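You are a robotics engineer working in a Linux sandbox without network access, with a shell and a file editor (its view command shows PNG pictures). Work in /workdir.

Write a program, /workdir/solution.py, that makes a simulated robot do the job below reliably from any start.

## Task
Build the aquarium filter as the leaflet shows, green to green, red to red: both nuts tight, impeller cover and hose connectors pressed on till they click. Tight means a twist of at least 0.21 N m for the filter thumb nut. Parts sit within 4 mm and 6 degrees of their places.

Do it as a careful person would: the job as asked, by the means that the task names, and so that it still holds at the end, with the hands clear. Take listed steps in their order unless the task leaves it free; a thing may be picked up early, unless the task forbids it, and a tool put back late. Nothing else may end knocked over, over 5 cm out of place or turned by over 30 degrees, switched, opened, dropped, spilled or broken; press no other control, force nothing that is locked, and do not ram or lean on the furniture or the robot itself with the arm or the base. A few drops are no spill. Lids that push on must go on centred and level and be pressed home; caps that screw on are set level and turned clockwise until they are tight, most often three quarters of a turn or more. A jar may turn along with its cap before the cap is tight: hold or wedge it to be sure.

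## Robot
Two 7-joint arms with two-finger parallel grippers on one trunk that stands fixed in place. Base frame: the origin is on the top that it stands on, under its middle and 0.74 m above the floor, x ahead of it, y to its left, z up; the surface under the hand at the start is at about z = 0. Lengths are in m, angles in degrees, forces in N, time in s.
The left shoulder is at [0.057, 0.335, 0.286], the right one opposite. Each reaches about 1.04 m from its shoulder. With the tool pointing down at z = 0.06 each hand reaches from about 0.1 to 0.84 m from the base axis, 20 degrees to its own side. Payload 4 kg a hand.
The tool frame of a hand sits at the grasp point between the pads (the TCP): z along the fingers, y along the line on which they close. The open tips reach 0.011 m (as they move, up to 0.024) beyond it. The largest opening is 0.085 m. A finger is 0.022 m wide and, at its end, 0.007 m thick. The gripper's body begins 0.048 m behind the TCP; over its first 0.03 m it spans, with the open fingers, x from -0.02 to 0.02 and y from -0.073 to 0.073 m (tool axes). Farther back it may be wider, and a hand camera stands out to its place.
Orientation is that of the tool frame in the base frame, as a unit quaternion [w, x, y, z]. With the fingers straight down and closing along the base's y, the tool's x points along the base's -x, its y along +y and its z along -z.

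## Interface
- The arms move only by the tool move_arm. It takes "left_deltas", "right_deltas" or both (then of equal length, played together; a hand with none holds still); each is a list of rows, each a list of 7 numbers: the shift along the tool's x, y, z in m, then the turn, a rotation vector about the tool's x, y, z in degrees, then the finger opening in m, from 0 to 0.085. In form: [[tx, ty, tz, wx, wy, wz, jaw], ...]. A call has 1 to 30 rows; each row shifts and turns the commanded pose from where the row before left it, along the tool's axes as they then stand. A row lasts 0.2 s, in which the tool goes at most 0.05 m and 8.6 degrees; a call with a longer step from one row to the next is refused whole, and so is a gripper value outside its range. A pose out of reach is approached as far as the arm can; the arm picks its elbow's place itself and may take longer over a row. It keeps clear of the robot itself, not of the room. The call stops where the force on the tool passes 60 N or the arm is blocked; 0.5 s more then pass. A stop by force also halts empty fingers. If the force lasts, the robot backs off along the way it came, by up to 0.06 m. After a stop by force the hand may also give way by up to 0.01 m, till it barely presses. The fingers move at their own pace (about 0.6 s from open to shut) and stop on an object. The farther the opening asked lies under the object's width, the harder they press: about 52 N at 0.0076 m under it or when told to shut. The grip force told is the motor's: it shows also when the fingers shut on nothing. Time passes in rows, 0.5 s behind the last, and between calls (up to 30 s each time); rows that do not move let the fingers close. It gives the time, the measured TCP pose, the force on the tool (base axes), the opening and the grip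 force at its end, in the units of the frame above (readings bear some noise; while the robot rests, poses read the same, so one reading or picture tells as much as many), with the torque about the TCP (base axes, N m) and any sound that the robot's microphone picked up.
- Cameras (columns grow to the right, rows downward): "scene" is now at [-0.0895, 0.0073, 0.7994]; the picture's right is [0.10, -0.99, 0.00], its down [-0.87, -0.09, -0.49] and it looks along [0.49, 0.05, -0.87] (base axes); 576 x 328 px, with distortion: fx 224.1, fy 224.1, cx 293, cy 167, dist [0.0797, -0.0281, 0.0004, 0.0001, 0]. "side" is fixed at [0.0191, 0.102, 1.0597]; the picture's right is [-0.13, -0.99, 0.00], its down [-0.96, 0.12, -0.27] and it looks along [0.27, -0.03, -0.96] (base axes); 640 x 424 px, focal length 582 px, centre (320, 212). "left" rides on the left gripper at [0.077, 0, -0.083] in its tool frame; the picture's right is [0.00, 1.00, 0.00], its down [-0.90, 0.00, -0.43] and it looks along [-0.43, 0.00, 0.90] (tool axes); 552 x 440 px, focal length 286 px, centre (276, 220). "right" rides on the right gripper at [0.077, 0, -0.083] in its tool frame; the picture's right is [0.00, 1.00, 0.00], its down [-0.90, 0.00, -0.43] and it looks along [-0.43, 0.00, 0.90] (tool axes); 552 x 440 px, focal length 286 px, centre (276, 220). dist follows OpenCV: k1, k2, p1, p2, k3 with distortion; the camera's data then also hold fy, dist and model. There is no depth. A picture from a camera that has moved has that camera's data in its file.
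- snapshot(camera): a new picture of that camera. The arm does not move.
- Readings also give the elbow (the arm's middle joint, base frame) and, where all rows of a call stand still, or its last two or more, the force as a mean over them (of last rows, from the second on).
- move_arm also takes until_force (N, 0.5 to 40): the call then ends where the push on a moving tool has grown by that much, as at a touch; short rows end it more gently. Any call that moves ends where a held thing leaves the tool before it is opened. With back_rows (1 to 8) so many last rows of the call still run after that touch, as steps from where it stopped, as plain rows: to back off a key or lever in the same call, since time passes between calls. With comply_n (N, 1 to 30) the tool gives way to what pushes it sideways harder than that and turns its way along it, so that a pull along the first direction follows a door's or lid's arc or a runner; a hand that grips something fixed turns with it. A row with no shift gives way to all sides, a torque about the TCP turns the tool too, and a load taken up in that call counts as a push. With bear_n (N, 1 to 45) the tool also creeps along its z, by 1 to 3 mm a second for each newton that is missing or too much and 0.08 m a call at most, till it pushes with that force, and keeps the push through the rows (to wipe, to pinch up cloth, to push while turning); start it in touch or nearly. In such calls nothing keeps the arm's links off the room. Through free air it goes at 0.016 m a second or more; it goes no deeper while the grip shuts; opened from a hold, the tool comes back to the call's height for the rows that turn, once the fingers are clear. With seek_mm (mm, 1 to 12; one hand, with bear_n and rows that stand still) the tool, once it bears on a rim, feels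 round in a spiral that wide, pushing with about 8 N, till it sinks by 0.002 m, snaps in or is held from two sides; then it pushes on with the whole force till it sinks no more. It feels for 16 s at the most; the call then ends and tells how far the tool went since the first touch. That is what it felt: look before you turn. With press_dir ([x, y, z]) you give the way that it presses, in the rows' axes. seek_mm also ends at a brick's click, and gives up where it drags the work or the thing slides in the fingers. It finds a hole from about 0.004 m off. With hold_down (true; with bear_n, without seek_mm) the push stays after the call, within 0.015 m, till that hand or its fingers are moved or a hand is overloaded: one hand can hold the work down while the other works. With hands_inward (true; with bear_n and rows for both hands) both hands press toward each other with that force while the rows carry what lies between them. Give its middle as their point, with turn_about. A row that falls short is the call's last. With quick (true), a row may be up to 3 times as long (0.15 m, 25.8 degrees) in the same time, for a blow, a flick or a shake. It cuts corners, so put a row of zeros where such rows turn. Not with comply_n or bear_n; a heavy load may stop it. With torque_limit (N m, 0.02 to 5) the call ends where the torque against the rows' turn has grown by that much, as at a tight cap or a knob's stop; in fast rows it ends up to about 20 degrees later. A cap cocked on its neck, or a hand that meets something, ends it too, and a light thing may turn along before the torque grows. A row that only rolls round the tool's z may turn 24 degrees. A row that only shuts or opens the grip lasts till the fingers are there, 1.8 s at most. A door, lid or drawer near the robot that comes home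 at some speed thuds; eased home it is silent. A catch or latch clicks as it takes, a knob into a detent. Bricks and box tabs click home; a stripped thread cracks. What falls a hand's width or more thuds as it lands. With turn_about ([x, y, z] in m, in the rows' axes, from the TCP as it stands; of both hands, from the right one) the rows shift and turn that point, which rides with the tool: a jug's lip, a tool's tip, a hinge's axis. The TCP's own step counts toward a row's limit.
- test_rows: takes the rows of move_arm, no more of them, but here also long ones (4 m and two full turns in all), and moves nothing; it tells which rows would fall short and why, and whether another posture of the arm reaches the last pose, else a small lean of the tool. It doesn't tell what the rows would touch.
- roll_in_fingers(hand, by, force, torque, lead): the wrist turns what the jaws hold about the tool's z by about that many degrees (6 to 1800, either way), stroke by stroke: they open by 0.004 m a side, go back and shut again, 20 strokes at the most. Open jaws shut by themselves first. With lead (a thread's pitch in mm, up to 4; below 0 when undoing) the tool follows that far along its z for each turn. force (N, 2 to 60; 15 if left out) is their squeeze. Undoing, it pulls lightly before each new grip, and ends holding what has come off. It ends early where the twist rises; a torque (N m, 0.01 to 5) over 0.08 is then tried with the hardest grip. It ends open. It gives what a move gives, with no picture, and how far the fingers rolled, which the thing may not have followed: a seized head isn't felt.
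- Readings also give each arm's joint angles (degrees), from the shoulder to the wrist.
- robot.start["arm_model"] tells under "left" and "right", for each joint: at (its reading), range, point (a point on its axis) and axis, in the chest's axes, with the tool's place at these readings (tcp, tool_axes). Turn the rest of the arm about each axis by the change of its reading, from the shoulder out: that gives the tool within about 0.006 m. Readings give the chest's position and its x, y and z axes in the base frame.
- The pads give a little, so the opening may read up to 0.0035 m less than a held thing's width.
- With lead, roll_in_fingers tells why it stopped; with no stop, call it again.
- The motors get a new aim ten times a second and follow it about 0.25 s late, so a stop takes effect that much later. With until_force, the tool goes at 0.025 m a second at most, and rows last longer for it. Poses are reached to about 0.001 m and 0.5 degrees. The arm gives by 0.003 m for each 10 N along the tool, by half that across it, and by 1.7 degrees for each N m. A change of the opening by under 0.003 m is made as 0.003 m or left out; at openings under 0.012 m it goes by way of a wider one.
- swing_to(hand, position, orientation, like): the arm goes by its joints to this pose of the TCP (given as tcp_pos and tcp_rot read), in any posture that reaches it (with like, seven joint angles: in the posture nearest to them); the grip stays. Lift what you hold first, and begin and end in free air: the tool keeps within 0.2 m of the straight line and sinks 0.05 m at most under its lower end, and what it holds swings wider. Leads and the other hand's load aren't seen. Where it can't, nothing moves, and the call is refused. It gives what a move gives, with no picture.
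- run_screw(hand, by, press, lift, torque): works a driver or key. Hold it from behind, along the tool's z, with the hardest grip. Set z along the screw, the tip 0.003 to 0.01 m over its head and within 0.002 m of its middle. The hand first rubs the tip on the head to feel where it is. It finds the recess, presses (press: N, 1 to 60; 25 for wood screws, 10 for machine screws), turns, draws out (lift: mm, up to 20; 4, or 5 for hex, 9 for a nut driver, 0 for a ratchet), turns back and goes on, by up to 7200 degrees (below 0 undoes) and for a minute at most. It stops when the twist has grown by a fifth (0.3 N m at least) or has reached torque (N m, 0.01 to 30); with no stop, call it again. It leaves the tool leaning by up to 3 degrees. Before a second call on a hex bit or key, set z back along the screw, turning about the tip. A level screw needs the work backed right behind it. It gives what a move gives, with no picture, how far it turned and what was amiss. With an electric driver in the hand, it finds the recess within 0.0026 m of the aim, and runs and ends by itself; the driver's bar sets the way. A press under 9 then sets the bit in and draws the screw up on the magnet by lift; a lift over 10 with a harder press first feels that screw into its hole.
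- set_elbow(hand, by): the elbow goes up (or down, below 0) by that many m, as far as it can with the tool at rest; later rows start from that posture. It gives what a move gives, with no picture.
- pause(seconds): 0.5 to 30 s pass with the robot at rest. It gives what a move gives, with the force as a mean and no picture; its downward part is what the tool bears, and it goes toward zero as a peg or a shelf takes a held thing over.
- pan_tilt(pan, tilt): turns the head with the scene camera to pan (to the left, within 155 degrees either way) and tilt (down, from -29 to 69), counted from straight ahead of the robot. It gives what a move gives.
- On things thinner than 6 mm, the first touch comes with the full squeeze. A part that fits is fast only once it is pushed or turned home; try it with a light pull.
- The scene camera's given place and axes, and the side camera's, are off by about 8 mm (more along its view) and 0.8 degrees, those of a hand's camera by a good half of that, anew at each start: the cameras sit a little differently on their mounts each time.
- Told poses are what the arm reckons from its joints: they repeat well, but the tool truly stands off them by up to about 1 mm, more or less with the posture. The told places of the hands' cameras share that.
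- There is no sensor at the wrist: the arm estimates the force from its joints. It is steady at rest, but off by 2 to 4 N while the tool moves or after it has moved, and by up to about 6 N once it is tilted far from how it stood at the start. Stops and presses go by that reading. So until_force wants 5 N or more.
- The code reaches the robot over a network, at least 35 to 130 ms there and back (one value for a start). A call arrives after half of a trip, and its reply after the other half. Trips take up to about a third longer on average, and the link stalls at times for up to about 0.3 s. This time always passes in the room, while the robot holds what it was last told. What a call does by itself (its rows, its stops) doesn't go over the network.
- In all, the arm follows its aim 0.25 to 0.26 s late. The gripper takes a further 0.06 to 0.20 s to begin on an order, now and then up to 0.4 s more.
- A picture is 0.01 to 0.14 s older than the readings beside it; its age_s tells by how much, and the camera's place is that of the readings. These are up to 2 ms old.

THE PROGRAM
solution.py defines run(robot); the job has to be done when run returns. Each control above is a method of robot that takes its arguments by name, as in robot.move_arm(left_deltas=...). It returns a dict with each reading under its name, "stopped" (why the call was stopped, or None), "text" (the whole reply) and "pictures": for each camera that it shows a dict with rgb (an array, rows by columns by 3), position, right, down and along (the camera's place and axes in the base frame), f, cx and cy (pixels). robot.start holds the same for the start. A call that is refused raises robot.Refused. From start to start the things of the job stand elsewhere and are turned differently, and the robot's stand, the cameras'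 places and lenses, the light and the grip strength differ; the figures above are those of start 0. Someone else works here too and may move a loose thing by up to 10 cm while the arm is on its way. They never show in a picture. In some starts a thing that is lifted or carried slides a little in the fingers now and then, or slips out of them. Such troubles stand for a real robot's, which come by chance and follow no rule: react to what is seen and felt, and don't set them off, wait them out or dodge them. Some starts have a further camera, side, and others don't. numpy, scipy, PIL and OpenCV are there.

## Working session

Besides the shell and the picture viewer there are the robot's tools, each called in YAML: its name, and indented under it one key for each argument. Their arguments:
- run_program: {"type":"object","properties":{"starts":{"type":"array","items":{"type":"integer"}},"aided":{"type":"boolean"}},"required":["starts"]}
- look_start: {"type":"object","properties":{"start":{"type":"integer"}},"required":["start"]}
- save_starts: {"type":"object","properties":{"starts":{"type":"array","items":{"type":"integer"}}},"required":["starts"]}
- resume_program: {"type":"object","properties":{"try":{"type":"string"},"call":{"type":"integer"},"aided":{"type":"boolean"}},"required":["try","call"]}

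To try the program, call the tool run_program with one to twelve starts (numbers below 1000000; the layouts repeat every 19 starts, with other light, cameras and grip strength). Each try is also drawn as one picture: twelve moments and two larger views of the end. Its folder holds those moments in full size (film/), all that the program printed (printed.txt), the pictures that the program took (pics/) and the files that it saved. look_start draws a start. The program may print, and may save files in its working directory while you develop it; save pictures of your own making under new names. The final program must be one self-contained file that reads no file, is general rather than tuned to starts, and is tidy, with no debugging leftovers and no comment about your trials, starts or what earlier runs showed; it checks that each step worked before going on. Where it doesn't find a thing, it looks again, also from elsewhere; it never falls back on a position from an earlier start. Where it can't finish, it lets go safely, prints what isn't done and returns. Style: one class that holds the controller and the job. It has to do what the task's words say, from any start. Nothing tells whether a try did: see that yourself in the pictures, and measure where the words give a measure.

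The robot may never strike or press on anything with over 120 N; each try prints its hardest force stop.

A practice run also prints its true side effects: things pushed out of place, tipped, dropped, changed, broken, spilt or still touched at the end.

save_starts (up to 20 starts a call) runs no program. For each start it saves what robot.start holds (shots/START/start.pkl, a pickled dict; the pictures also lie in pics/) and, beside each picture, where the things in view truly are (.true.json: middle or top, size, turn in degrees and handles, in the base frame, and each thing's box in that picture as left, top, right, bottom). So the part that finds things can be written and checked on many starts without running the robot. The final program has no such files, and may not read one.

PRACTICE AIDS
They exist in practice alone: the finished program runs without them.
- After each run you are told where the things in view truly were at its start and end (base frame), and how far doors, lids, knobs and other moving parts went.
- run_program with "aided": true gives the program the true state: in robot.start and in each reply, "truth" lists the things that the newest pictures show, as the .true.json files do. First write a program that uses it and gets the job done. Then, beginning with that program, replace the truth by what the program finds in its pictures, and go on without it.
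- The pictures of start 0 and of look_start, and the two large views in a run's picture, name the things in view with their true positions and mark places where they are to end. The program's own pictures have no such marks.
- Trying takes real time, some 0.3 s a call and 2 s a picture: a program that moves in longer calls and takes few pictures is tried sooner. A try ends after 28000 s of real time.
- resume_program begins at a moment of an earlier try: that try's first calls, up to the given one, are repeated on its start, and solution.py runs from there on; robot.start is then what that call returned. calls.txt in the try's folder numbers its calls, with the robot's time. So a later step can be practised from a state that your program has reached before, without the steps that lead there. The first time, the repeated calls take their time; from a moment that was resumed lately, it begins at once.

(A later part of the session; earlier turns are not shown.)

```bash
cd /workdir && cat src/c_fit.py src/e_arm.py src/f_parts.py
```

```text
# ---------------------------------------------------------------- fitting shapes to pictures

def project(view, points):
    local = carry(inverse(view.frame), points)
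    depth = np.maximum(local[..., 2:], 1e-4)
    return local[..., :2] / depth * view.focal + view.centre


def sample(image, pixels, outside=0.0):
    """Bilinear values of an image at an array of (column, row) places."""
    flat = pixels.reshape(-1, pixels.shape[-2], 2).astype(np.float32)
    values = cv2.remap(image, flat, None, cv2.INTER_LINEAR, borderValue=(outside,) * 3)
    return values.reshape(pixels.shape[:-1] + image.shape[2:])


def probe(form, frame, view, hiders, reach):
    """Looks across each visible edge of a posed shape for edges in the picture.

    Gives how far (pixels) each edge point moves across its edge for a twist of the shape in its own
    frame, and for each half pixel up to the reach the weight and exact offset of a picture edge.
    """
    edges = edges_from(form, carry(inverse(frame), view.frame[:3, 3]))
    points = carry(frame, edges[:, 0])
    pixels = project(view, points)
    shown = ((pixels > 4) & (pixels < 2 * view.centre - 4)).all(1)
    for other, place in hiders:
        if shown.any():
            back = inverse(place)
            shown[shown] = ~hidden(other, carry(back, points[shown]), carry(back, view.frame[:3, 3]), 0.5 * MM)
    if not shown.any():
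        return None
    edges, pixels = edges[shown], pixels[shown]
    to_camera = inverse(view.frame) @ frame
    local = carry(to_camera, edges[:, 0])
    lens = np.concatenate([np.broadcast_to(np.eye(2), (len(local), 2, 2)), -local[:, :2, None] / local[:, 2:, None]], 2)
    lens = lens * view.focal / local[:, 2:, None] @ to_camera[:3, :3]
    along = (lens @ np.cross(edges[:, 1], edges[:, 2])[..., None])[..., 0]
    length = np.linalg.norm(along, axis=1, keepdims=True) + 1e-9
    along /= length
    across = along[:, ::-1] * (1, -1)
    shift = np.einsum('ni,nij->nj', across, lens)
    offsets = np.arange(-reach - 1, reach + 1.1, 0.5)
    line = pixels[:, None] + offsets[:, None] * across[:, None]
    profile = sum(sample(view.image, line + step * along[:, None]) for step in (-1, 0, 1)) / 3
    slope = np.linalg.norm(profile[:, 2:] - profile[:, :-2], axis=2)
    before, here, after = slope[:, :-2], slope[:, 1:-1], slope[:, 2:]
    peak = (here > before) & (here >= after)
    exact = offsets[2:-2] + np.where(peak, 0.25 * (before - after) / np.minimum(before + after - 2 * here, -1e-6), 0)
    return Record(moves=np.c_[shift, np.cross(edges[:, 0], shift)], offset=exact, edges=edges, pixels=pixels,
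                  weight=peak * here ** 2 / (here ** 2 + EDGE_CONTRAST ** 2),
                  share=np.minimum(1, length[:, 0] * form.step / 3))


def search(moves, probed, reach):
    """Step, in units of its own spread, that lays the most edge points on picture edges."""
    rng = np.random.default_rng(0)
    pick = rng.permutation(len(moves))[:400]
    moves, share, weight = moves[pick], probed.share[pick], probed.weight[pick].astype(np.float32)
    count, rows = moves.shape[1], np.arange(len(moves))
    steps, size = rng.normal(size=(3000, count)), 1.0
    for blur in (2.0, 1.4, 1.0, 0.7):
        bell = np.exp(-0.5 * (np.arange(-8, 9) / 2 / blur) ** 2)
        padded = np.pad(weight, ((0, 0), (8, 8)))
        field = np.max([value * padded[:, k:k + weight.shape[1]] for k, value in enumerate(bell)], 0)
        field[:, [0, -1]] = field.mean()
        bins = np.clip(np.rint(2 * (steps @ moves.T + reach)).astype(int), 0, field.shape[1] - 1)
        score = field[rows, bins] @ share / share.sum() - 0.004 * (steps ** 2).sum(1)
        best, size = steps[np.argsort(-score)[:20]], size * 0.4
        steps = np.r_[best, np.repeat(best, 50, 0) + rng.normal(size=(1000, count)) * size]
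    return best[0]


def settle(moves, probed, so_far, widths):
    """Least squares step to the nearest picture edges, and how well each edge point then agrees."""
    step = np.zeros(moves.shape[1])
    for width in widths:
        near = probed.weight * np.exp(-0.5 * ((probed.offset - (moves @ step)[:, None]) / width) ** 2)
        total = near.sum(1)
        weight = probed.share * total / (total + 0.15) / EDGE_NOISE ** 2
        aim = (near * probed.offset).sum(1) / (total + 1e-9)
        grip = (moves.T * weight) @ moves + np.eye(len(step))
        step = np.linalg.solve(grip, moves.T @ (weight * aim) - so_far)
    return step, near.max(1), grip


def merge(probes):
    return Record(**{key: np.concatenate([getattr(one, key) for one in probes])
                     for key in ('moves', 'offset', 'weight', 'share')})


def fit(form, frame, views, freedom, hiders=lambda view: view.hiders, reach=12):
    """Moves a shape onto its edges in the views.

    The rows of freedom are the twists, in the shape's frame, that it may make, each as large as it is unsure.
    Gives the pose, the share of the edges that agree, and how many edge points were in view.
    """
    so_far, found = np.zeros(len(freedom)), Record(frame=frame, score=0.0, count=0)
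    for widths in ([None] if reach > 3 else []) + [(1.5, 1.2, 1.0), (1.0, 0.8, 0.7, 0.7)]:
        placed = frame @ nudge(so_far @ freedom)
        probes = [probe(form, placed, view, hiders(view), 4 if widths else reach) for view in views]
        if not any(probes):
            return found
        probed = merge([one for one in probes if one])
        moves = probed.moves @ freedom.T
        if widths is None:
            so_far = so_far + search(moves, probed, reach)
        else:
            step, agree, grip = settle(moves, probed, so_far, widths)
            so_far = so_far + step
    return Record(frame=frame @ nudge(so_far @ freedom), score=agree @ probed.share / probed.share.sum(),
                  count=probed.share.sum(), doubt=freedom.T @ np.linalg.inv(grip) @ freedom)


def loose(frame, shift, spin, lift=0.0, tip=0.0):
    """Freedom of a thing on a level top: shift and lift in m, spin and tip in degrees."""
    sizes = np.array([shift, shift, lift, *np.radians([tip, tip, spin])])
    return (np.kron(np.eye(2), frame[:3, :3]) * sizes[:, None])[sizes > 0]


# ---------------------------------------------------------------- arm kinematics

def spins(axis, degrees):
    """Rotation matrices about one axis for an array of angles."""
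    cross = np.cross(np.eye(3), axis)
    radians = np.radians(degrees)[..., None, None]
    return np.eye(3) + np.sin(radians) * cross + (1 - np.cos(radians)) * (cross @ cross)


def arm_chain(model, chest):
    """The told arm model, stretched out to zero joint angles."""
    back, axes, points = np.eye(4), [], []
    for axis, point, reading in zip(model['axis'], model['point'], model['at']):
        axes.append(back[:3, :3] @ axis / np.linalg.norm(axis))
        points.append(carry(back, np.add(point, chest)))
        back = pose(*points[-1]) @ turn(axes[-1], -reading) @ pose(*-points[-1]) @ back
    tool = back @ pose(*np.add(model['tcp'], chest), np.transpose(model['tool_axes']))
    return Record(axes=np.array(axes), points=np.array(points), tool=tool, limits=np.array(model['range']))


def forward(chain, joints):
    """Tool poses and the places of the joints for an array of joint angles."""
    rotation = np.eye(3)
    places = [np.broadcast_to(chain.points[0], joints.shape[:-1] + (3,))]
    for k, link in enumerate(np.diff(np.r_[chain.points, [chain.tool[:3, 3]]], axis=0)):
        rotation = rotation @ spins(chain.axes[k], joints[..., k])
        places.append(places[-1] + rotation @ link)
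    tools = np.zeros(joints.shape[:-1] + (4, 4))
    tools[..., :3, :3], tools[..., :3, 3], tools[..., 3, 3] = rotation @ chain.tool[:3, :3], places[-1], 1
    return tools, np.stack(places[:-1], -2)


def postures(chain, tools):
    """Joint angles for each tool pose, each swing of the elbow and both bends of the shoulder.

    Also gives how many degrees each posture keeps from the joints' limits (below zero: out of reach).
    """
    tools = np.asarray(tools)[:, None]
    shoulder = np.r_[chain.points[0, :2], chain.points[1, 2]]
    upper, lower, hand = np.diff(np.r_[chain.points[1::2, 2], chain.tool[2, 3]])
    swing, bend = np.radians(ELBOW_SWINGS)[:, None], np.repeat((1, -1), len(ELBOW_SWINGS) // 2)
    aim = tools[..., :3, 3] + 0 * swing
    for _ in range(3):
        line = aim - hand * tools[..., :3, 2] - shoulder
        reach = np.linalg.norm(line, axis=-1, keepdims=True)
        unit = line / reach
        side = np.cross(unit, Z)
        side /= np.linalg.norm(side, axis=-1, keepdims=True) + 1e-9
        lean = np.clip((upper ** 2 + reach ** 2 - lower ** 2) / (2 * upper * reach), -1, 1)
        elbow = lean * unit + np.sqrt(1 - lean ** 2) * (np.cos(swing) * np.cross(side, unit) + np.sin(swing) * side)
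        rotation, joints = np.eye(3), []
        for k, way, sign in ((0, elbow, bend), (2, line - upper * elbow, 1), (4, tools[..., :3, 2], 1)):
            way = (way[..., None, :] @ rotation)[..., 0, :]
            fall = np.cross(chain.axes[k + 1], Z)
            joints.append(np.degrees(np.arctan2(sign * (way @ np.cross(chain.axes[k], fall)), sign * (way @ fall))))
            joints.append(sign * np.degrees(np.arctan2(np.hypot(way[..., 0], way[..., 1]), way[..., 2])))
            rotation = rotation @ spins(chain.axes[k], joints[-2]) @ spins(chain.axes[k + 1], joints[-1])
        way = (tools[..., None, :3, 0] @ rotation)[..., 0, :]
        joints.append(np.degrees(np.arctan2(way @ np.cross(chain.axes[6], chain.tool[:3, 0]), way @ chain.tool[:3, 0])))
        joints = np.stack(joints, -1)
        miss = tools[..., :3, 3] - forward(chain, joints)[0][..., :3, 3]
        aim = aim + miss
    room = np.minimum(joints - chain.limits[:, 0], chain.limits[:, 1] - joints)
    room[..., 3] = np.minimum(room[..., 3], joints[..., 3] - 20)
    return joints, np.where(np.linalg.norm(miss, axis=-1) < 0.01, room.min(-1), -1)


# ---------------------------------------------------------------- the parts and their places

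def kind(form, width, tip, squeeze, yaws, entry):
    """How a sort of part is held and put in.

    The fingers close on the width with their tips at the height tip, by squeeze more than that, at one of the
    yaws; entry is how far over its seat the part first meets the filter (all in mm).
    """
    return Record(form=form, skin=skin(form), width=width * MM, tip=tip * MM, squeeze=squeeze * MM,
                  yaws=list(yaws), entry=entry * MM)


ALL_ROUND = range(0, 360, 30)
KINDS = {
    'case': kind(CASE, 90, 0, 0, [], 0),
    'stand': kind(STAND, 96, 0, 0, [], 0),
    'impeller': kind(IMPELLER, 26, 36, 2.5, range(0, 360, 60), 36),
    'cover': kind(COVER, 16, 21.5, 6, ALL_ROUND, 15),
    'grid': kind(GRID, 4, 70, 3, (90, 270), 64),
    'carbon cartridge': kind(CARBON, 78.6, 70, 2.5, (0, 180), 90),
    'blue foam': kind(FOAM, 78.8, 70, 3, (0, 180), 90),
    'black foam': kind(FOAM, 78.8, 70, 3, (0, 180), 90),
    'lid': kind(LID, 43, 38, 7, (90, 270), 50),
    'nut': kind(NUT, 27, 4, 4, ALL_ROUND, 14),
    'red connector': kind(CONNECTOR, 15, 26, 6, ALL_ROUND, 11),
    'green connector': kind(CONNECTOR, 15, 26, 6, ALL_ROUND, 11),
}
LEAFLET = [('impeller', 71, 32.5), ('cover', 71, 60.5), ('grid', 1.4, 6), ('grid', -52.3, 6), ('carbon cartridge', 24, 6),
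           ('blue foam', -25.4, 6), ('black foam', -79, 6), ('lid', 0, 70), ('nut', 110, 106), ('nut', -110, 106),
           ('red connector', 58, 106.7), ('green connector', -58, 106.7)]


def grip_on(sort, yaw, lean=0):
    """Tool pose in a part's frame for the grip from above at a yaw, leaning about the line on which it closes."""
    corner = 8 * MM * math.cos(math.radians(lean)) + 11 * MM * abs(math.sin(math.radians(lean)))
    return turn(Z, yaw) @ pose(z=sort.tip + corner) @ turn(Y, lean) @ pose(z=fingertip(sort.width) - 8 * MM) @ DOWN


def raised(frame, height):
    return pose(z=height) @ frame


def at_height(frame, height):
    return raised(frame, height - frame[2, 3])


def beads(points, radius):
    """Balls (x, y, z, radius) strung closely along a line through the points."""
    string = np.concatenate([np.linspace(a, b, 2 + int(np.linalg.norm(np.subtract(b, a)) / 0.02))
                             for a, b in itertools.pairwise(points)])
    return np.c_[string, np.full(len(string), radius)]


def clearance(form, frames, balls):
    """How far the shape keeps from the balls, at each of its poses."""
    low, high = form.corners.min(0), form.corners.max(0)
    gaps = []
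    for frame in frames:
        local = carry(inverse(frame), balls[:, :3])
        near = (np.maximum(low - local, local - high).max(1) - balls[:, 3]) < 0.04
        gaps.append((distance(form, local[near]) - balls[near, 3]).min(initial=0.04))
    return np.array(gaps)
```

```bash
cd /workdir && cat src/g_builder.py dev/base.py dev/exp1.py
```

```text
# ---------------------------------------------------------------- the robot and its job

class FilterBuilder:
    """Drives the two arms and builds the filter."""

    def __init__(self, robot):
        self.robot, self.reading = robot, robot.start
        self.chains = {hand: arm_chain(robot.start['arm_model'][hand], robot.start['chest position']) for hand in HANDS}
        self.jaw = {hand: OPEN for hand in HANDS}
        self.mount = {hand: MOUNT for hand in HANDS}
        self.lens = {hand: MOUNT for hand in HANDS}
        self.aims = {hand: self.tool(hand) for hand in HANDS}
        self.parked = set()
        self.load = None
        self.parts = []
        self.case = None
        self.clutter = np.zeros((0, 4))

    # ------------------------------------------------------------ controller

    def call(self, control, **arguments):
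        self.reading = getattr(self.robot, control)(**arguments)
        return self.reading['stopped']

    def tool(self, hand):
        w, x, y, z = self.reading[hand + '_tcp_rot']
        return pose(*self.reading[hand + '_tcp_pos'], Rotation.from_quat([x, y, z, w]).as_matrix())

    def joints(self, hand):
        return np.array(self.reading[hand + '_joint angles'])

    def glide(self, hand, goal, pace=0.035, **options):
        """Moves the tool straight to the goal, by the pace (m) a row at most; tells why it stopped short, if it did."""
        start = self.aims[hand]
        twist = twist_of(inverse(start) @ goal)
        count = max(1, math.ceil(max(np.linalg.norm(twist[:3]) / pace, np.linalg.norm(twist[3:]) / 0.12) - 1e-6))
        rows = [[*(twist[:3] @ nudge(twist * k / count)[:3, :3] / count), *np.degrees(twist[3:] / count), self.jaw[hand]]
                for k in range(count)]
        for first in range(0, count, 30):
            stopped = self.call('move_arm', **{hand + '_deltas': np.array(rows[first:first + 30]).tolist()}, **options)
            if stopped:
                got = (inverse(start) @ self.tool(hand))[:3, 3]
                goal = start @ nudge(twist * (got @ twist[:3]) / (twist[:3] @ twist[:3] + 1e-12))
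                break
        self.follow(hand, goal)
        return stopped

    def follow(self, hand, goal):
        """Keeps track of the commanded pose, which the rows of the next call start from."""
        shift, turned = gap_between(goal, self.tool(hand))
        self.aims[hand] = goal if shift < 0.0025 and turned < 1.2 else self.tool(hand)

    def hoist(self, hand, height, pace=0.035, **options):
        return self.glide(hand, raised(self.aims[hand], height), pace, **options)

    def set_jaw(self, hand, gap):
        self.jaw[hand] = float(np.clip(gap, 0, OPEN))
        self.glide(hand, self.aims[hand])

    def swing(self, hand, goal, joints):
        x, y, z, w = Rotation.from_matrix(goal[:3, :3]).as_quat().tolist()
        stopped = self.call('swing_to', hand=hand, position=goal[:3, 3].tolist(), orientation=[w, x, y, z],
                            like=joints.tolist())
        self.follow(hand, goal)
        return stopped

    def look(self, hand):
        """A picture from the hand's camera at rest."""
        self.call('pause', seconds=0.5)
        picture = self.robot.snapshot(camera=hand)['pictures'][hand]
        axes = Rotation.from_matrix(np.transpose([picture['right'], picture['down'], picture['along']])).as_matrix()
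        view = Record(hand=hand, image=picture['rgb'].astype(np.float32), told=pose(*picture['position'], axes),
                      focal=picture['f'], centre=np.array([picture['cx'], picture['cy']]) - 0.5,
                      tool=self.tool(hand), gap=self.reading[hand + '_finger_gap'])
        view.mount = inverse(view.tool) @ view.told
        return self.pose_view(view)

    def pose_view(self, view):
        """Sets a view's pose by what is known of its camera."""
        view.tool = view.told @ inverse(self.mount[view.hand])
        view.frame = view.tool @ self.lens[view.hand]
        view.hiders = [(gripper(view.gap), view.tool)]
        return view

    def calibrate(self, hand, views):
        """Finds how the camera sits on the hand from the open fingers, which stand still in all its pictures."""
        self.mount[hand] = pose(*np.mean([view.mount[:3, 3] for view in views], 0), MOUNT[:3, :3])
        blend = Record(image=np.mean([view.image for view in views], 0), frame=MOUNT, focal=views[0].focal,
                       centre=views[0].centre, hiders=[])
        freedom = MOUNT_DOUBT @ adjoint(MOUNT).T
        pads = fit(PADS, fit(PADS, np.eye(4), [blend], freedom, reach=40).frame, [blend], 0.4 * freedom, reach=8)
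        self.lens[hand] = inverse(pads.frame) @ MOUNT
        for view in views:
            self.pose_view(view)
        return pads.score

    # ------------------------------------------------------------ planning

    def body(self, hand):
        """Balls that fill the mast, the arms' pedestals and the other arm where it is parked."""
        other = self.chains[OTHER[hand]]
        joints, room = postures(other, [PARKING[OTHER[hand]]])
        tool, places = forward(other, joints[0, room[0].argmax()])
        mast = turn(Z, self.reading['head pan, tilt'][0])
        return np.concatenate([
            beads([(0, 0, 0), (0, 0, 0.07)], 0.047), beads(carry(mast, [(-0.11, 0, 0.1), (0.055, 0, 0.1)]), 0.028),
            beads(carry(mast, [(0, 0, 0.1), (-0.12, 0, 0.8)]), 0.025), beads([*places[1::2], tool[:3, 3]], 0.06),
            *[beads([chain.points[0] * (1, 1, 0), chain.points[1]], 0.052) for chain in self.chains.values()]])

    def obstacles(self, hand, but=None):
        """Balls that stand for all that the hand must not touch."""
        points = np.concatenate([np.zeros((0, 3))] + [carry(part.frame, part.sort.skin) for part in self.parts
                                                      if part is not but and part.frame is not None])
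        body = self.body(hand)
        return np.r_[np.c_[points, np.zeros(len(points))], self.clutter, body + (0, 0, 0, BODY_MARGIN)]

    def stances(self, hand, goals, top):
        """For each goal and posture, the joint angles high over it and how awkward it is to go down from there."""
        columns = [at_height(goal, height) for goal in goals for height in (goal[2, 3], max(top, goal[2, 3]))]
        joints, room = postures(self.chains[hand], columns)
        links = forward(self.chains[hand], joints)[1][..., 3:6:2, :]
        forearm = np.linspace(links[..., 0, :], links[..., 1, :], 5)
        body = self.body(hand)
        body = body[np.linalg.norm(body[:, :2] - self.chains[hand].points[0, :2], axis=1) > 0.02]
        apart = (cdist(forearm.reshape(-1, 3), body[:, :3]) - body[:, 3]).min(1).reshape(forearm.shape[:-1]).min(0)
        cost = (np.where(room > 3, np.maximum(25 - room, 0) / 10, np.inf) + np.abs(ELBOW_SWINGS) / 60
                + np.abs(joints[..., [0, 2, 6]]).sum(-1) / 400 + np.maximum(0.11 - apart, 0) * 60)
        return joints[1::2], cost.reshape(len(goals), 2, -1).max(1)

    def rate(self, hand, goals, gap, balls):
        """Cost of going down to each goal with this opening; infinite where the hand cannot."""
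        cost = self.stances(hand, goals, TRAVEL_HEIGHT)[1].min(1)
        whole = gripper(gap, whole=True)
        for k in np.flatnonzero(np.isfinite(cost)):
            room = clearance(whole, [raised(goals[k], height) for height in (0, 0.02, 0.05, 0.1, 0.17)], balls).min()
            cost[k] += 0.02 / min(room, 0.02) if room > 0.0007 else np.inf
        return cost

    def travel(self, hand, goal):
        """Gets the other arm out of the way and brings the hand straight over the goal."""
        self.park(OTHER[hand])
        self.parked.discard(hand)
        self.cross(hand, goal)

    def park(self, hand):
        if hand not in self.parked:
            self.cross(hand, PARKING[hand])
            self.parked.add(hand)

    def routes(self, hand, goal):
        """Swings to a pose over the goal that clear all on the table, the lowest and easiest first."""
        chain, whole = self.chains[hand], gripper(self.jaw[hand], whole=True)
        balls = self.obstacles(hand, self.load and self.load.part)
        balls = balls[(balls[:, 3] < 0.02) & (balls[:, 2] > 0.05)]
        for height in TRAVEL_HEIGHT + np.arange(4) * 0.05:
            start = at_height(self.aims[hand], max(height, self.aims[hand][2, 3]))
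            end = at_height(goal, max(height, goal[2, 3]))
            first = postures(chain, [start])[0][0]
            first = first[np.abs(first - self.joints(hand)).sum(1).argmin()]
            (lasts,), (cost,) = self.stances(hand, [goal], height)
            cost = cost + np.abs(lasts - first).sum(1) / 600
            for k in np.argsort(cost)[:min(3, np.isfinite(cost).sum())]:
                path = forward(chain, np.linspace(first, lasts[k], 24))[0]
                forms = [(whole, path)] + ([(self.load.part.sort.form, path @ self.load.hold)] if self.load else [])
                if min(clearance(form, frames, balls).min() for form, frames in forms) > 0.03:
                    yield start, end, lasts[k]

    def cross(self, hand, goal):
        """Goes up and across, and ends straight over the goal."""
        for start, end, joints in self.routes(hand, goal):
            if start[2, 3] > self.aims[hand][2, 3] + 0.002:
                self.expect(not self.glide(hand, start), 'the hand was stopped on its way up')
            try:
                return self.expect(not self.swing(hand, end, joints), 'the hand was stopped on its way across')
            except self.robot.Refused:
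                continue
        raise RuntimeError(f'the {hand} hand finds no way')

    @staticmethod
    def expect(condition, trouble):
        if not condition:
            raise RuntimeError(trouble)
import pickle, time, traceback, os
np.set_printoptions(suppress=True, linewidth=200, precision=2)
LOGF = open('log.txt', 'w', buffering=1)
def log(*a): print(*a, file=LOGF)
def fmt(T): return '[%.1f %.1f %.1f yaw %.1f tilt %.1f]' % (*(T[:3, 3] / MM), heading(T[:3, 0]), angle(T[:3, 2], Z))
def fmtw(T):
    t = twist_of(T); return '(%.2f %.2f %.2f | %.2f %.2f %.2f)' % (*(t[:3] / MM), *np.degrees(t[3:]))
TRUE = {'filter case': 'case', 'drip stand': 'stand', 'filter impeller': 'impeller', 'impeller cover': 'cover', 'filter grid': 'grid',
        'carbon cartridge': 'carbon cartridge', 'blue filter foam': 'blue foam', 'black filter foam': 'black foam', 'filter lid': 'lid',
        'filter thumb nut': 'nut', 'red hose connector': 'red connector', 'green hose connector': 'green connector'}
def true_frame(t):
    return pose(*t['centre']) @ turn(Z, t['yaw']) @ turn(Y, t['tilt'] if 'grid' not in t['name'] else 0) @ pose(z=-t['size'][2] / 2)
class Spy:
    def __init__(s, robot):
        s.robot, s.start, s.Refused, s.n, s.truth, s.hand = robot, robot.start, robot.Refused, 0, {}, 'right'
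    def __getattr__(s, name):
        def f(**k):
            s.n += 1
            h = s.hand = k.get('hand') or ('left' if 'left_deltas' in k else 'right' if 'right_deltas' in k else s.hand)
            a = {x: y for x, y in k.items() if 'deltas' not in x and x not in ('orientation', 'like', 'hand')}
            if 'position' in a: a['position'] = np.round(a['position'], 3).tolist()
            if name == 'move_arm':
                r = np.array(k[h + '_deltas']); a['rows'] = len(r); a['sum'] = np.round(r.sum(0)[:6] * [1e3, 1e3, 1e3, 1, 1, 1], 1).tolist(); a['jaw'] = round(float(r[-1, 6]) * 1e3, 1)
            try: o = getattr(s.robot, name)(**k)
            except s.robot.Refused as e:
                log('   #%d' % s.n, name, h, a, 'REFUSED', e); raise
            if name == 'snapshot': s.truth = o.get('truth'); log('   #%d snap' % s.n, k['camera'])
            elif h + '_tcp_pos' in o:
                extra = [l for l in o['text'].split('\n') if l.strip() and not l.startswith(('left_', 'right_', 'time', 'chest', 'head pan')) and 'joints allow' not in l and not l.startswith('truth')]
                log('   #%d t%.0f' % (s.n, o['time']), name, h[0], a, '->', (np.array(o[h + '_tcp_pos']) * 1e3).round(1).tolist(), 'F', o[h + '_wrist_force'], 'M', o[h + '_torque'],
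                    'gap %.1f %.0fN' % (o[h + '_finger_gap'] * 1e3, o[h + '_finger_force']), 'STOP' if o['stopped'] else '', ' | '.join(extra).replace('; the commanded pose now lies on the row\'s line, as far along as the tool got', '')[:500],
                    {x: y for x, y in o.items() if not x.startswith(('left', 'right', 'time', 'chest', 'head', 'text', 'stopped', 'pictures', 'truth'))} or '')
            return o
        return f
class Dev(FilterBuilder):
    views = []
    def look(self, hand):
        v = super().look(hand); v.n = self.robot.n; v.truth = self.robot.truth; log('   track', fmtw(inverse(self.aims[hand]) @ v.tool), self.joints(hand)); v.notes = []; self.views.append(v); return v
    def dump(self):
        out = []
        for v in self.views:
            d = dict(vars(v)); d['image'] = cv2.imencode('.png', v.image.astype(np.uint8))[1]; d.pop('hiders'); out.append(d)
        pickle.dump(out, open('views.pkl', 'wb'))
    def seed(self, spots):
        seen = []
        for hand, s in (('right', -1), ('left', 1)):
            vs = []
            for x, y, yaw in spots:
                self.travel(hand, pose(x, s * y, 0.36) @ turn(Z, yaw) @ DOWN); vs.append(self.look(hand)); seen += vs[-1].truth
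            log('calib', hand, self.calibrate(hand, vs), fmtw(inverse(MOUNT) @ self.lens[hand]), fmtw(inverse(MOUNT) @ self.mount[hand]))
        for t in {(t['name'], tuple(t['centre'])): t for t in seen + self.robot.start['truth']}.values():
            if t['name'] in TRUE:
                self.parts.append(Record(name=TRUE[t['name']], sort=KINDS[TRUE[t['name']]], frame=true_frame(t), done=False))
            elif 'leaflet' in t['name']:
                F = pose(*t['centre'][:2]) @ turn(Z, t['yaw'])
                P = [(x, y, min(0.265, (y + t['size'][1] / 2) * 1.75)) for x in np.arange(-0.21, 0.211, 0.01) for y in np.arange(-t['size'][1] / 2, t['size'][1] / 2, 0.005)]
                self.clutter = np.r_[self.clutter, np.c_[carry(F, P), np.full(len(P), 0.004)]]
            else:
                P = carry(pose(*t['centre'][:2]) @ turn(Z, t['yaw']), skin(shape(block(t['size'][0] * 500, t['size'][1] * 500, (0, t['foot_top_z'][1] * 1e3))), 0.012))
                self.clutter = np.r_[self.clutter, np.c_[P, np.full(len(P), 0.003)]]
        self.case = [p for p in self.parts if p.name == 'case'][0]
    def hiders(self, part):
        return lambda v: v.hiders + [(p.sort.form, p.frame) for p in self.parts if p is not part and p.frame is not None]
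    def refit(self, part, view, shift=0.002, spin=1.5, tip=0.0, reach=12, keep=True):
        rnd = part.name in ('cover', 'nut', 'red connector', 'green connector') and part.frame[2, 2] > 0.9
        f = fit(part.sort.form, part.frame, [view], loose(part.frame, shift, 0 if rnd else spin, 0.0006, tip), self.hiders(part), reach)
        log('refit', part.name, 'score %.2f n %d' % (f.score, f.count), fmt(f.frame), fmtw(inverse(part.frame) @ f.frame))
        view.notes.append((part.name, f.frame))
        if keep: part.frame = f.frame
        return f
    def refit_case(self, view):
        old = self.case.frame
        self.refit(self.case, view, 0.0015, 0.7, 0.1)
        for p in self.parts:
            if p.done: p.frame = self.case.frame @ inverse(old) @ p.frame
    def in_hand(self, view):
        part, hold = self.load.part, self.load.hold
        free = np.diag([0.0015, 0.0002, 0.0015, *np.radians([0.3, 2, 0.5])]) @ adjoint(inverse(hold)).T
        f = fit(part.sort.form, view.tool @ hold, [view], free, self.hiders(part), 14)
        self.load.hold = inverse(view.tool) @ f.frame; part.frame = f.frame
        view.notes.append((part.name, f.frame))
        log('in hand', part.name, 'score %.2f n %d' % (f.score, f.count), 'change', fmtw(self.load.hold @ inverse(hold)))
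    def fetch(self, hand, part, grip, width, squeeze):
        self.jaw[hand] = min(OPEN, width + 0.018)
        self.travel(hand, part.frame @ grip)
        self.glide(hand, raised(part.frame @ grip, 0.06))
        lying = part.frame[2, 2] < 0.9
        self.refit(part, self.look(hand), 0.002, 10 if part.name == 'impeller' else 2, 2 if part.name == 'grid' or lying else 0)
        self.glide(hand, raised(part.frame @ grip, 0.025))
        self.refit(part, self.look(hand), 0.001, 1, 1 if part.name == 'grid' or lying else 0)
        self.glide(hand, raised(part.frame @ grip, 0.022))
        self.glide(hand, part.frame @ grip, 0.004, until_force=8)
        self.set_jaw(hand, width - squeeze)
        self.load = Record(part=part, hold=inverse(grip))
        self.hoist(hand, 0.03, 0.01)
        self.in_hand(self.look(hand))
    def choose(self, part, seat):
        sort, best = part.sort, []
        for hand, lean in itertools.product(HANDS, (0, 15, -15) if len(sort.yaws) == 2 else (0,)):
            balls = self.obstacles(hand, part)
            picks = self.rate(hand, [part.frame @ grip_on(sort, y, lean) for y in sort.yaws], min(OPEN, sort.width + 0.018), balls)
            places = self.rate(hand, [raised(seat, 0.005 * (part.name == 'impeller')) @ grip_on(sort, y, lean) for y in sort.yaws], min(OPEN, sort.width + 0.008), balls)
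            log(hand, lean, picks, places)
            for i, j in itertools.product(range(len(picks)), repeat=2):
                if part.name != 'lid' or i == j: best.append((picks[i] + places[j] + (hand in self.parked) * 0.5 + abs(lean) / 10, hand, sort.yaws[i], sort.yaws[j], lean))
        return min(best)
    def bring(self, name, x, z):
        part = [p for p in self.parts if p.name == name and not p.done][0]; sort = part.sort
        log('=====', name)
        if part.frame[2, 2] < 0.9: self.stand_up(part)
        seat = pose(x * MM, 0, z * MM)
        cost, hand, a, b, lean = self.choose(part, self.case.frame @ seat); log('plan', cost, hand, a, b, lean)
        seat = seat @ turn(Z, b - a)
        self.fetch(hand, part, grip_on(sort, a, lean), sort.width, sort.squeeze)
        goal = lambda h: self.case.frame @ raised(seat, h) @ inverse(self.load.hold)
        self.travel(hand, goal(0))
        for h in (0.03, 0.008):
            self.glide(hand, goal(sort.entry + h))
            view = self.look(hand); part.frame = view.tool @ self.load.hold
            self.in_hand(view); self.refit_case(view)
            log('off', fmtw(inverse(self.case.frame @ raised(seat, sort.entry + h)) @ part.frame))
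        self.glide(hand, goal(sort.entry + 0.006))
        return hand, part, seat, goal
    def depth(self, hand, seat):
        log('   at', fmtw(inverse(self.case.frame @ seat) @ self.tool(hand) @ self.load.hold))
    def leave(self, hand, part, seat, more=0.008):
        self.set_jaw(hand, max(0.013, part.sort.width + more)); self.load = None
        part.frame = self.case.frame @ seat; part.done = True
        self.hoist(hand, 0.03, 0.01); self.jaw[hand] = OPEN; self.hoist(hand, 0.04)
        v = self.look(hand); self.refit_case(v)
        f = fit(part.sort.form, part.frame, [v], loose(part.frame, 0.001, 10 if part.name == 'impeller' else 0.5, 0.003, 1), self.hiders(part)); v.notes.append((part.name, f.frame))
        log('placed', '%.2f' % f.score, fmtw(inverse(part.frame) @ f.frame))
    def stand_up(self, part):
        axis = part.frame[:3, 2]; centre = carry(part.frame, [0, 0, 0.013]); best = []
        flat = pose(*centre) @ turn(Z, heading(axis))
        for hand in HANDS:
            balls = self.obstacles(hand, part)
            pick = raised(flat @ turn(Y, 50) @ turn(Z, 180) @ DOWN @ pose(z=-0.014), 0.001)
            for flip in (0, 180):
                g = inverse(part.frame) @ pick @ turn(Z, flip)
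                c = self.rate(hand, [part.frame @ g], 0.042, balls)[0]
                downs = [pose(*centre[:2]) @ turn(Z, y) for y in ALL_ROUND]
                g2 = self.rate(hand, [d @ g for d in downs], 0.036, balls); log(hand, flip, c, g2)
                if (part.frame @ g)[2, 0] > 0: best.append((c + g2.min(), hand, g, downs[g2.argmin()]))
        cost, hand, g, down = min(best, key=lambda b: b[0])
        self.fetch(hand, part, g, 0.0236, 0.004)
        self.travel(hand, down @ g)
        self.glide(hand, raised(down, 0.02) @ inverse(self.load.hold)); self.in_hand(self.look(hand))
        self.glide(hand, raised(down, 0.004) @ inverse(self.load.hold))
        self.hoist(hand, -0.008, 0.001, until_force=6)
        self.set_jaw(hand, 0.038); self.load = None; part.frame = down
        self.hoist(hand, 0.06, 0.01)
def run(robot):
    d = Dev(Spy(robot))
    try:
        d.seed([(0.3, 0.4, 0), (0.3, 0.1, 0), (0.4, 0.15, 180)])
        for name, x, z in LEAFLET:
            hand, part, seat, goal = d.bring(name, x, z); e = part.sort.entry
            if name == 'impeller':
                d.hoist(hand, -(e + 0.006 - 0.002), 0.002, until_force=6); d.depth(hand, seat); d.leave(hand, part, seat, 0.007)
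            elif name == 'cover' or 'connector' in name:
                d.hoist(hand, -(e + 0.012), 0.001, until_force=6); d.depth(hand, seat)
                for f in (12, 20, 30, 45):
                    d.call('move_arm', **{hand + '_deltas': [[0] * 6 + [d.jaw[hand]]] * 5}, bear_n=f); d.depth(hand, seat)
                    if d.reading.get('heard'): break
                d.hoist(hand, d.reading[hand + '_wrist_force'][2] / 3000)
                d.leave(hand, part, seat)
            elif name == 'nut':
                d.hoist(hand, -(e + 0.008), 0.001, until_force=6); d.depth(hand, seat)
                for k in range(3):
                    d.call('roll_in_fingers', hand=hand, by=1800, force=15, torque=0.3, lead=2); d.depth(hand, seat); log(d.reading['text'])
                    if 'no stop' not in d.reading['text']: break
                d.leave(hand, part, seat, 0.01)
            else:
                s = d.hoist(hand, -0.016, 0.001, until_force=6); d.depth(hand, seat)
                if not s: s = d.hoist(hand, -(e - 0.014), 0.003, until_force=10); d.depth(hand, seat)
                if not s: s = d.hoist(hand, -0.007, 0.0007, until_force=6); d.depth(hand, seat)
                d.leave(hand, part, seat)
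    except Exception:
        log(traceback.format_exc()); print(traceback.format_exc()[-600:])
    d.dump()
```

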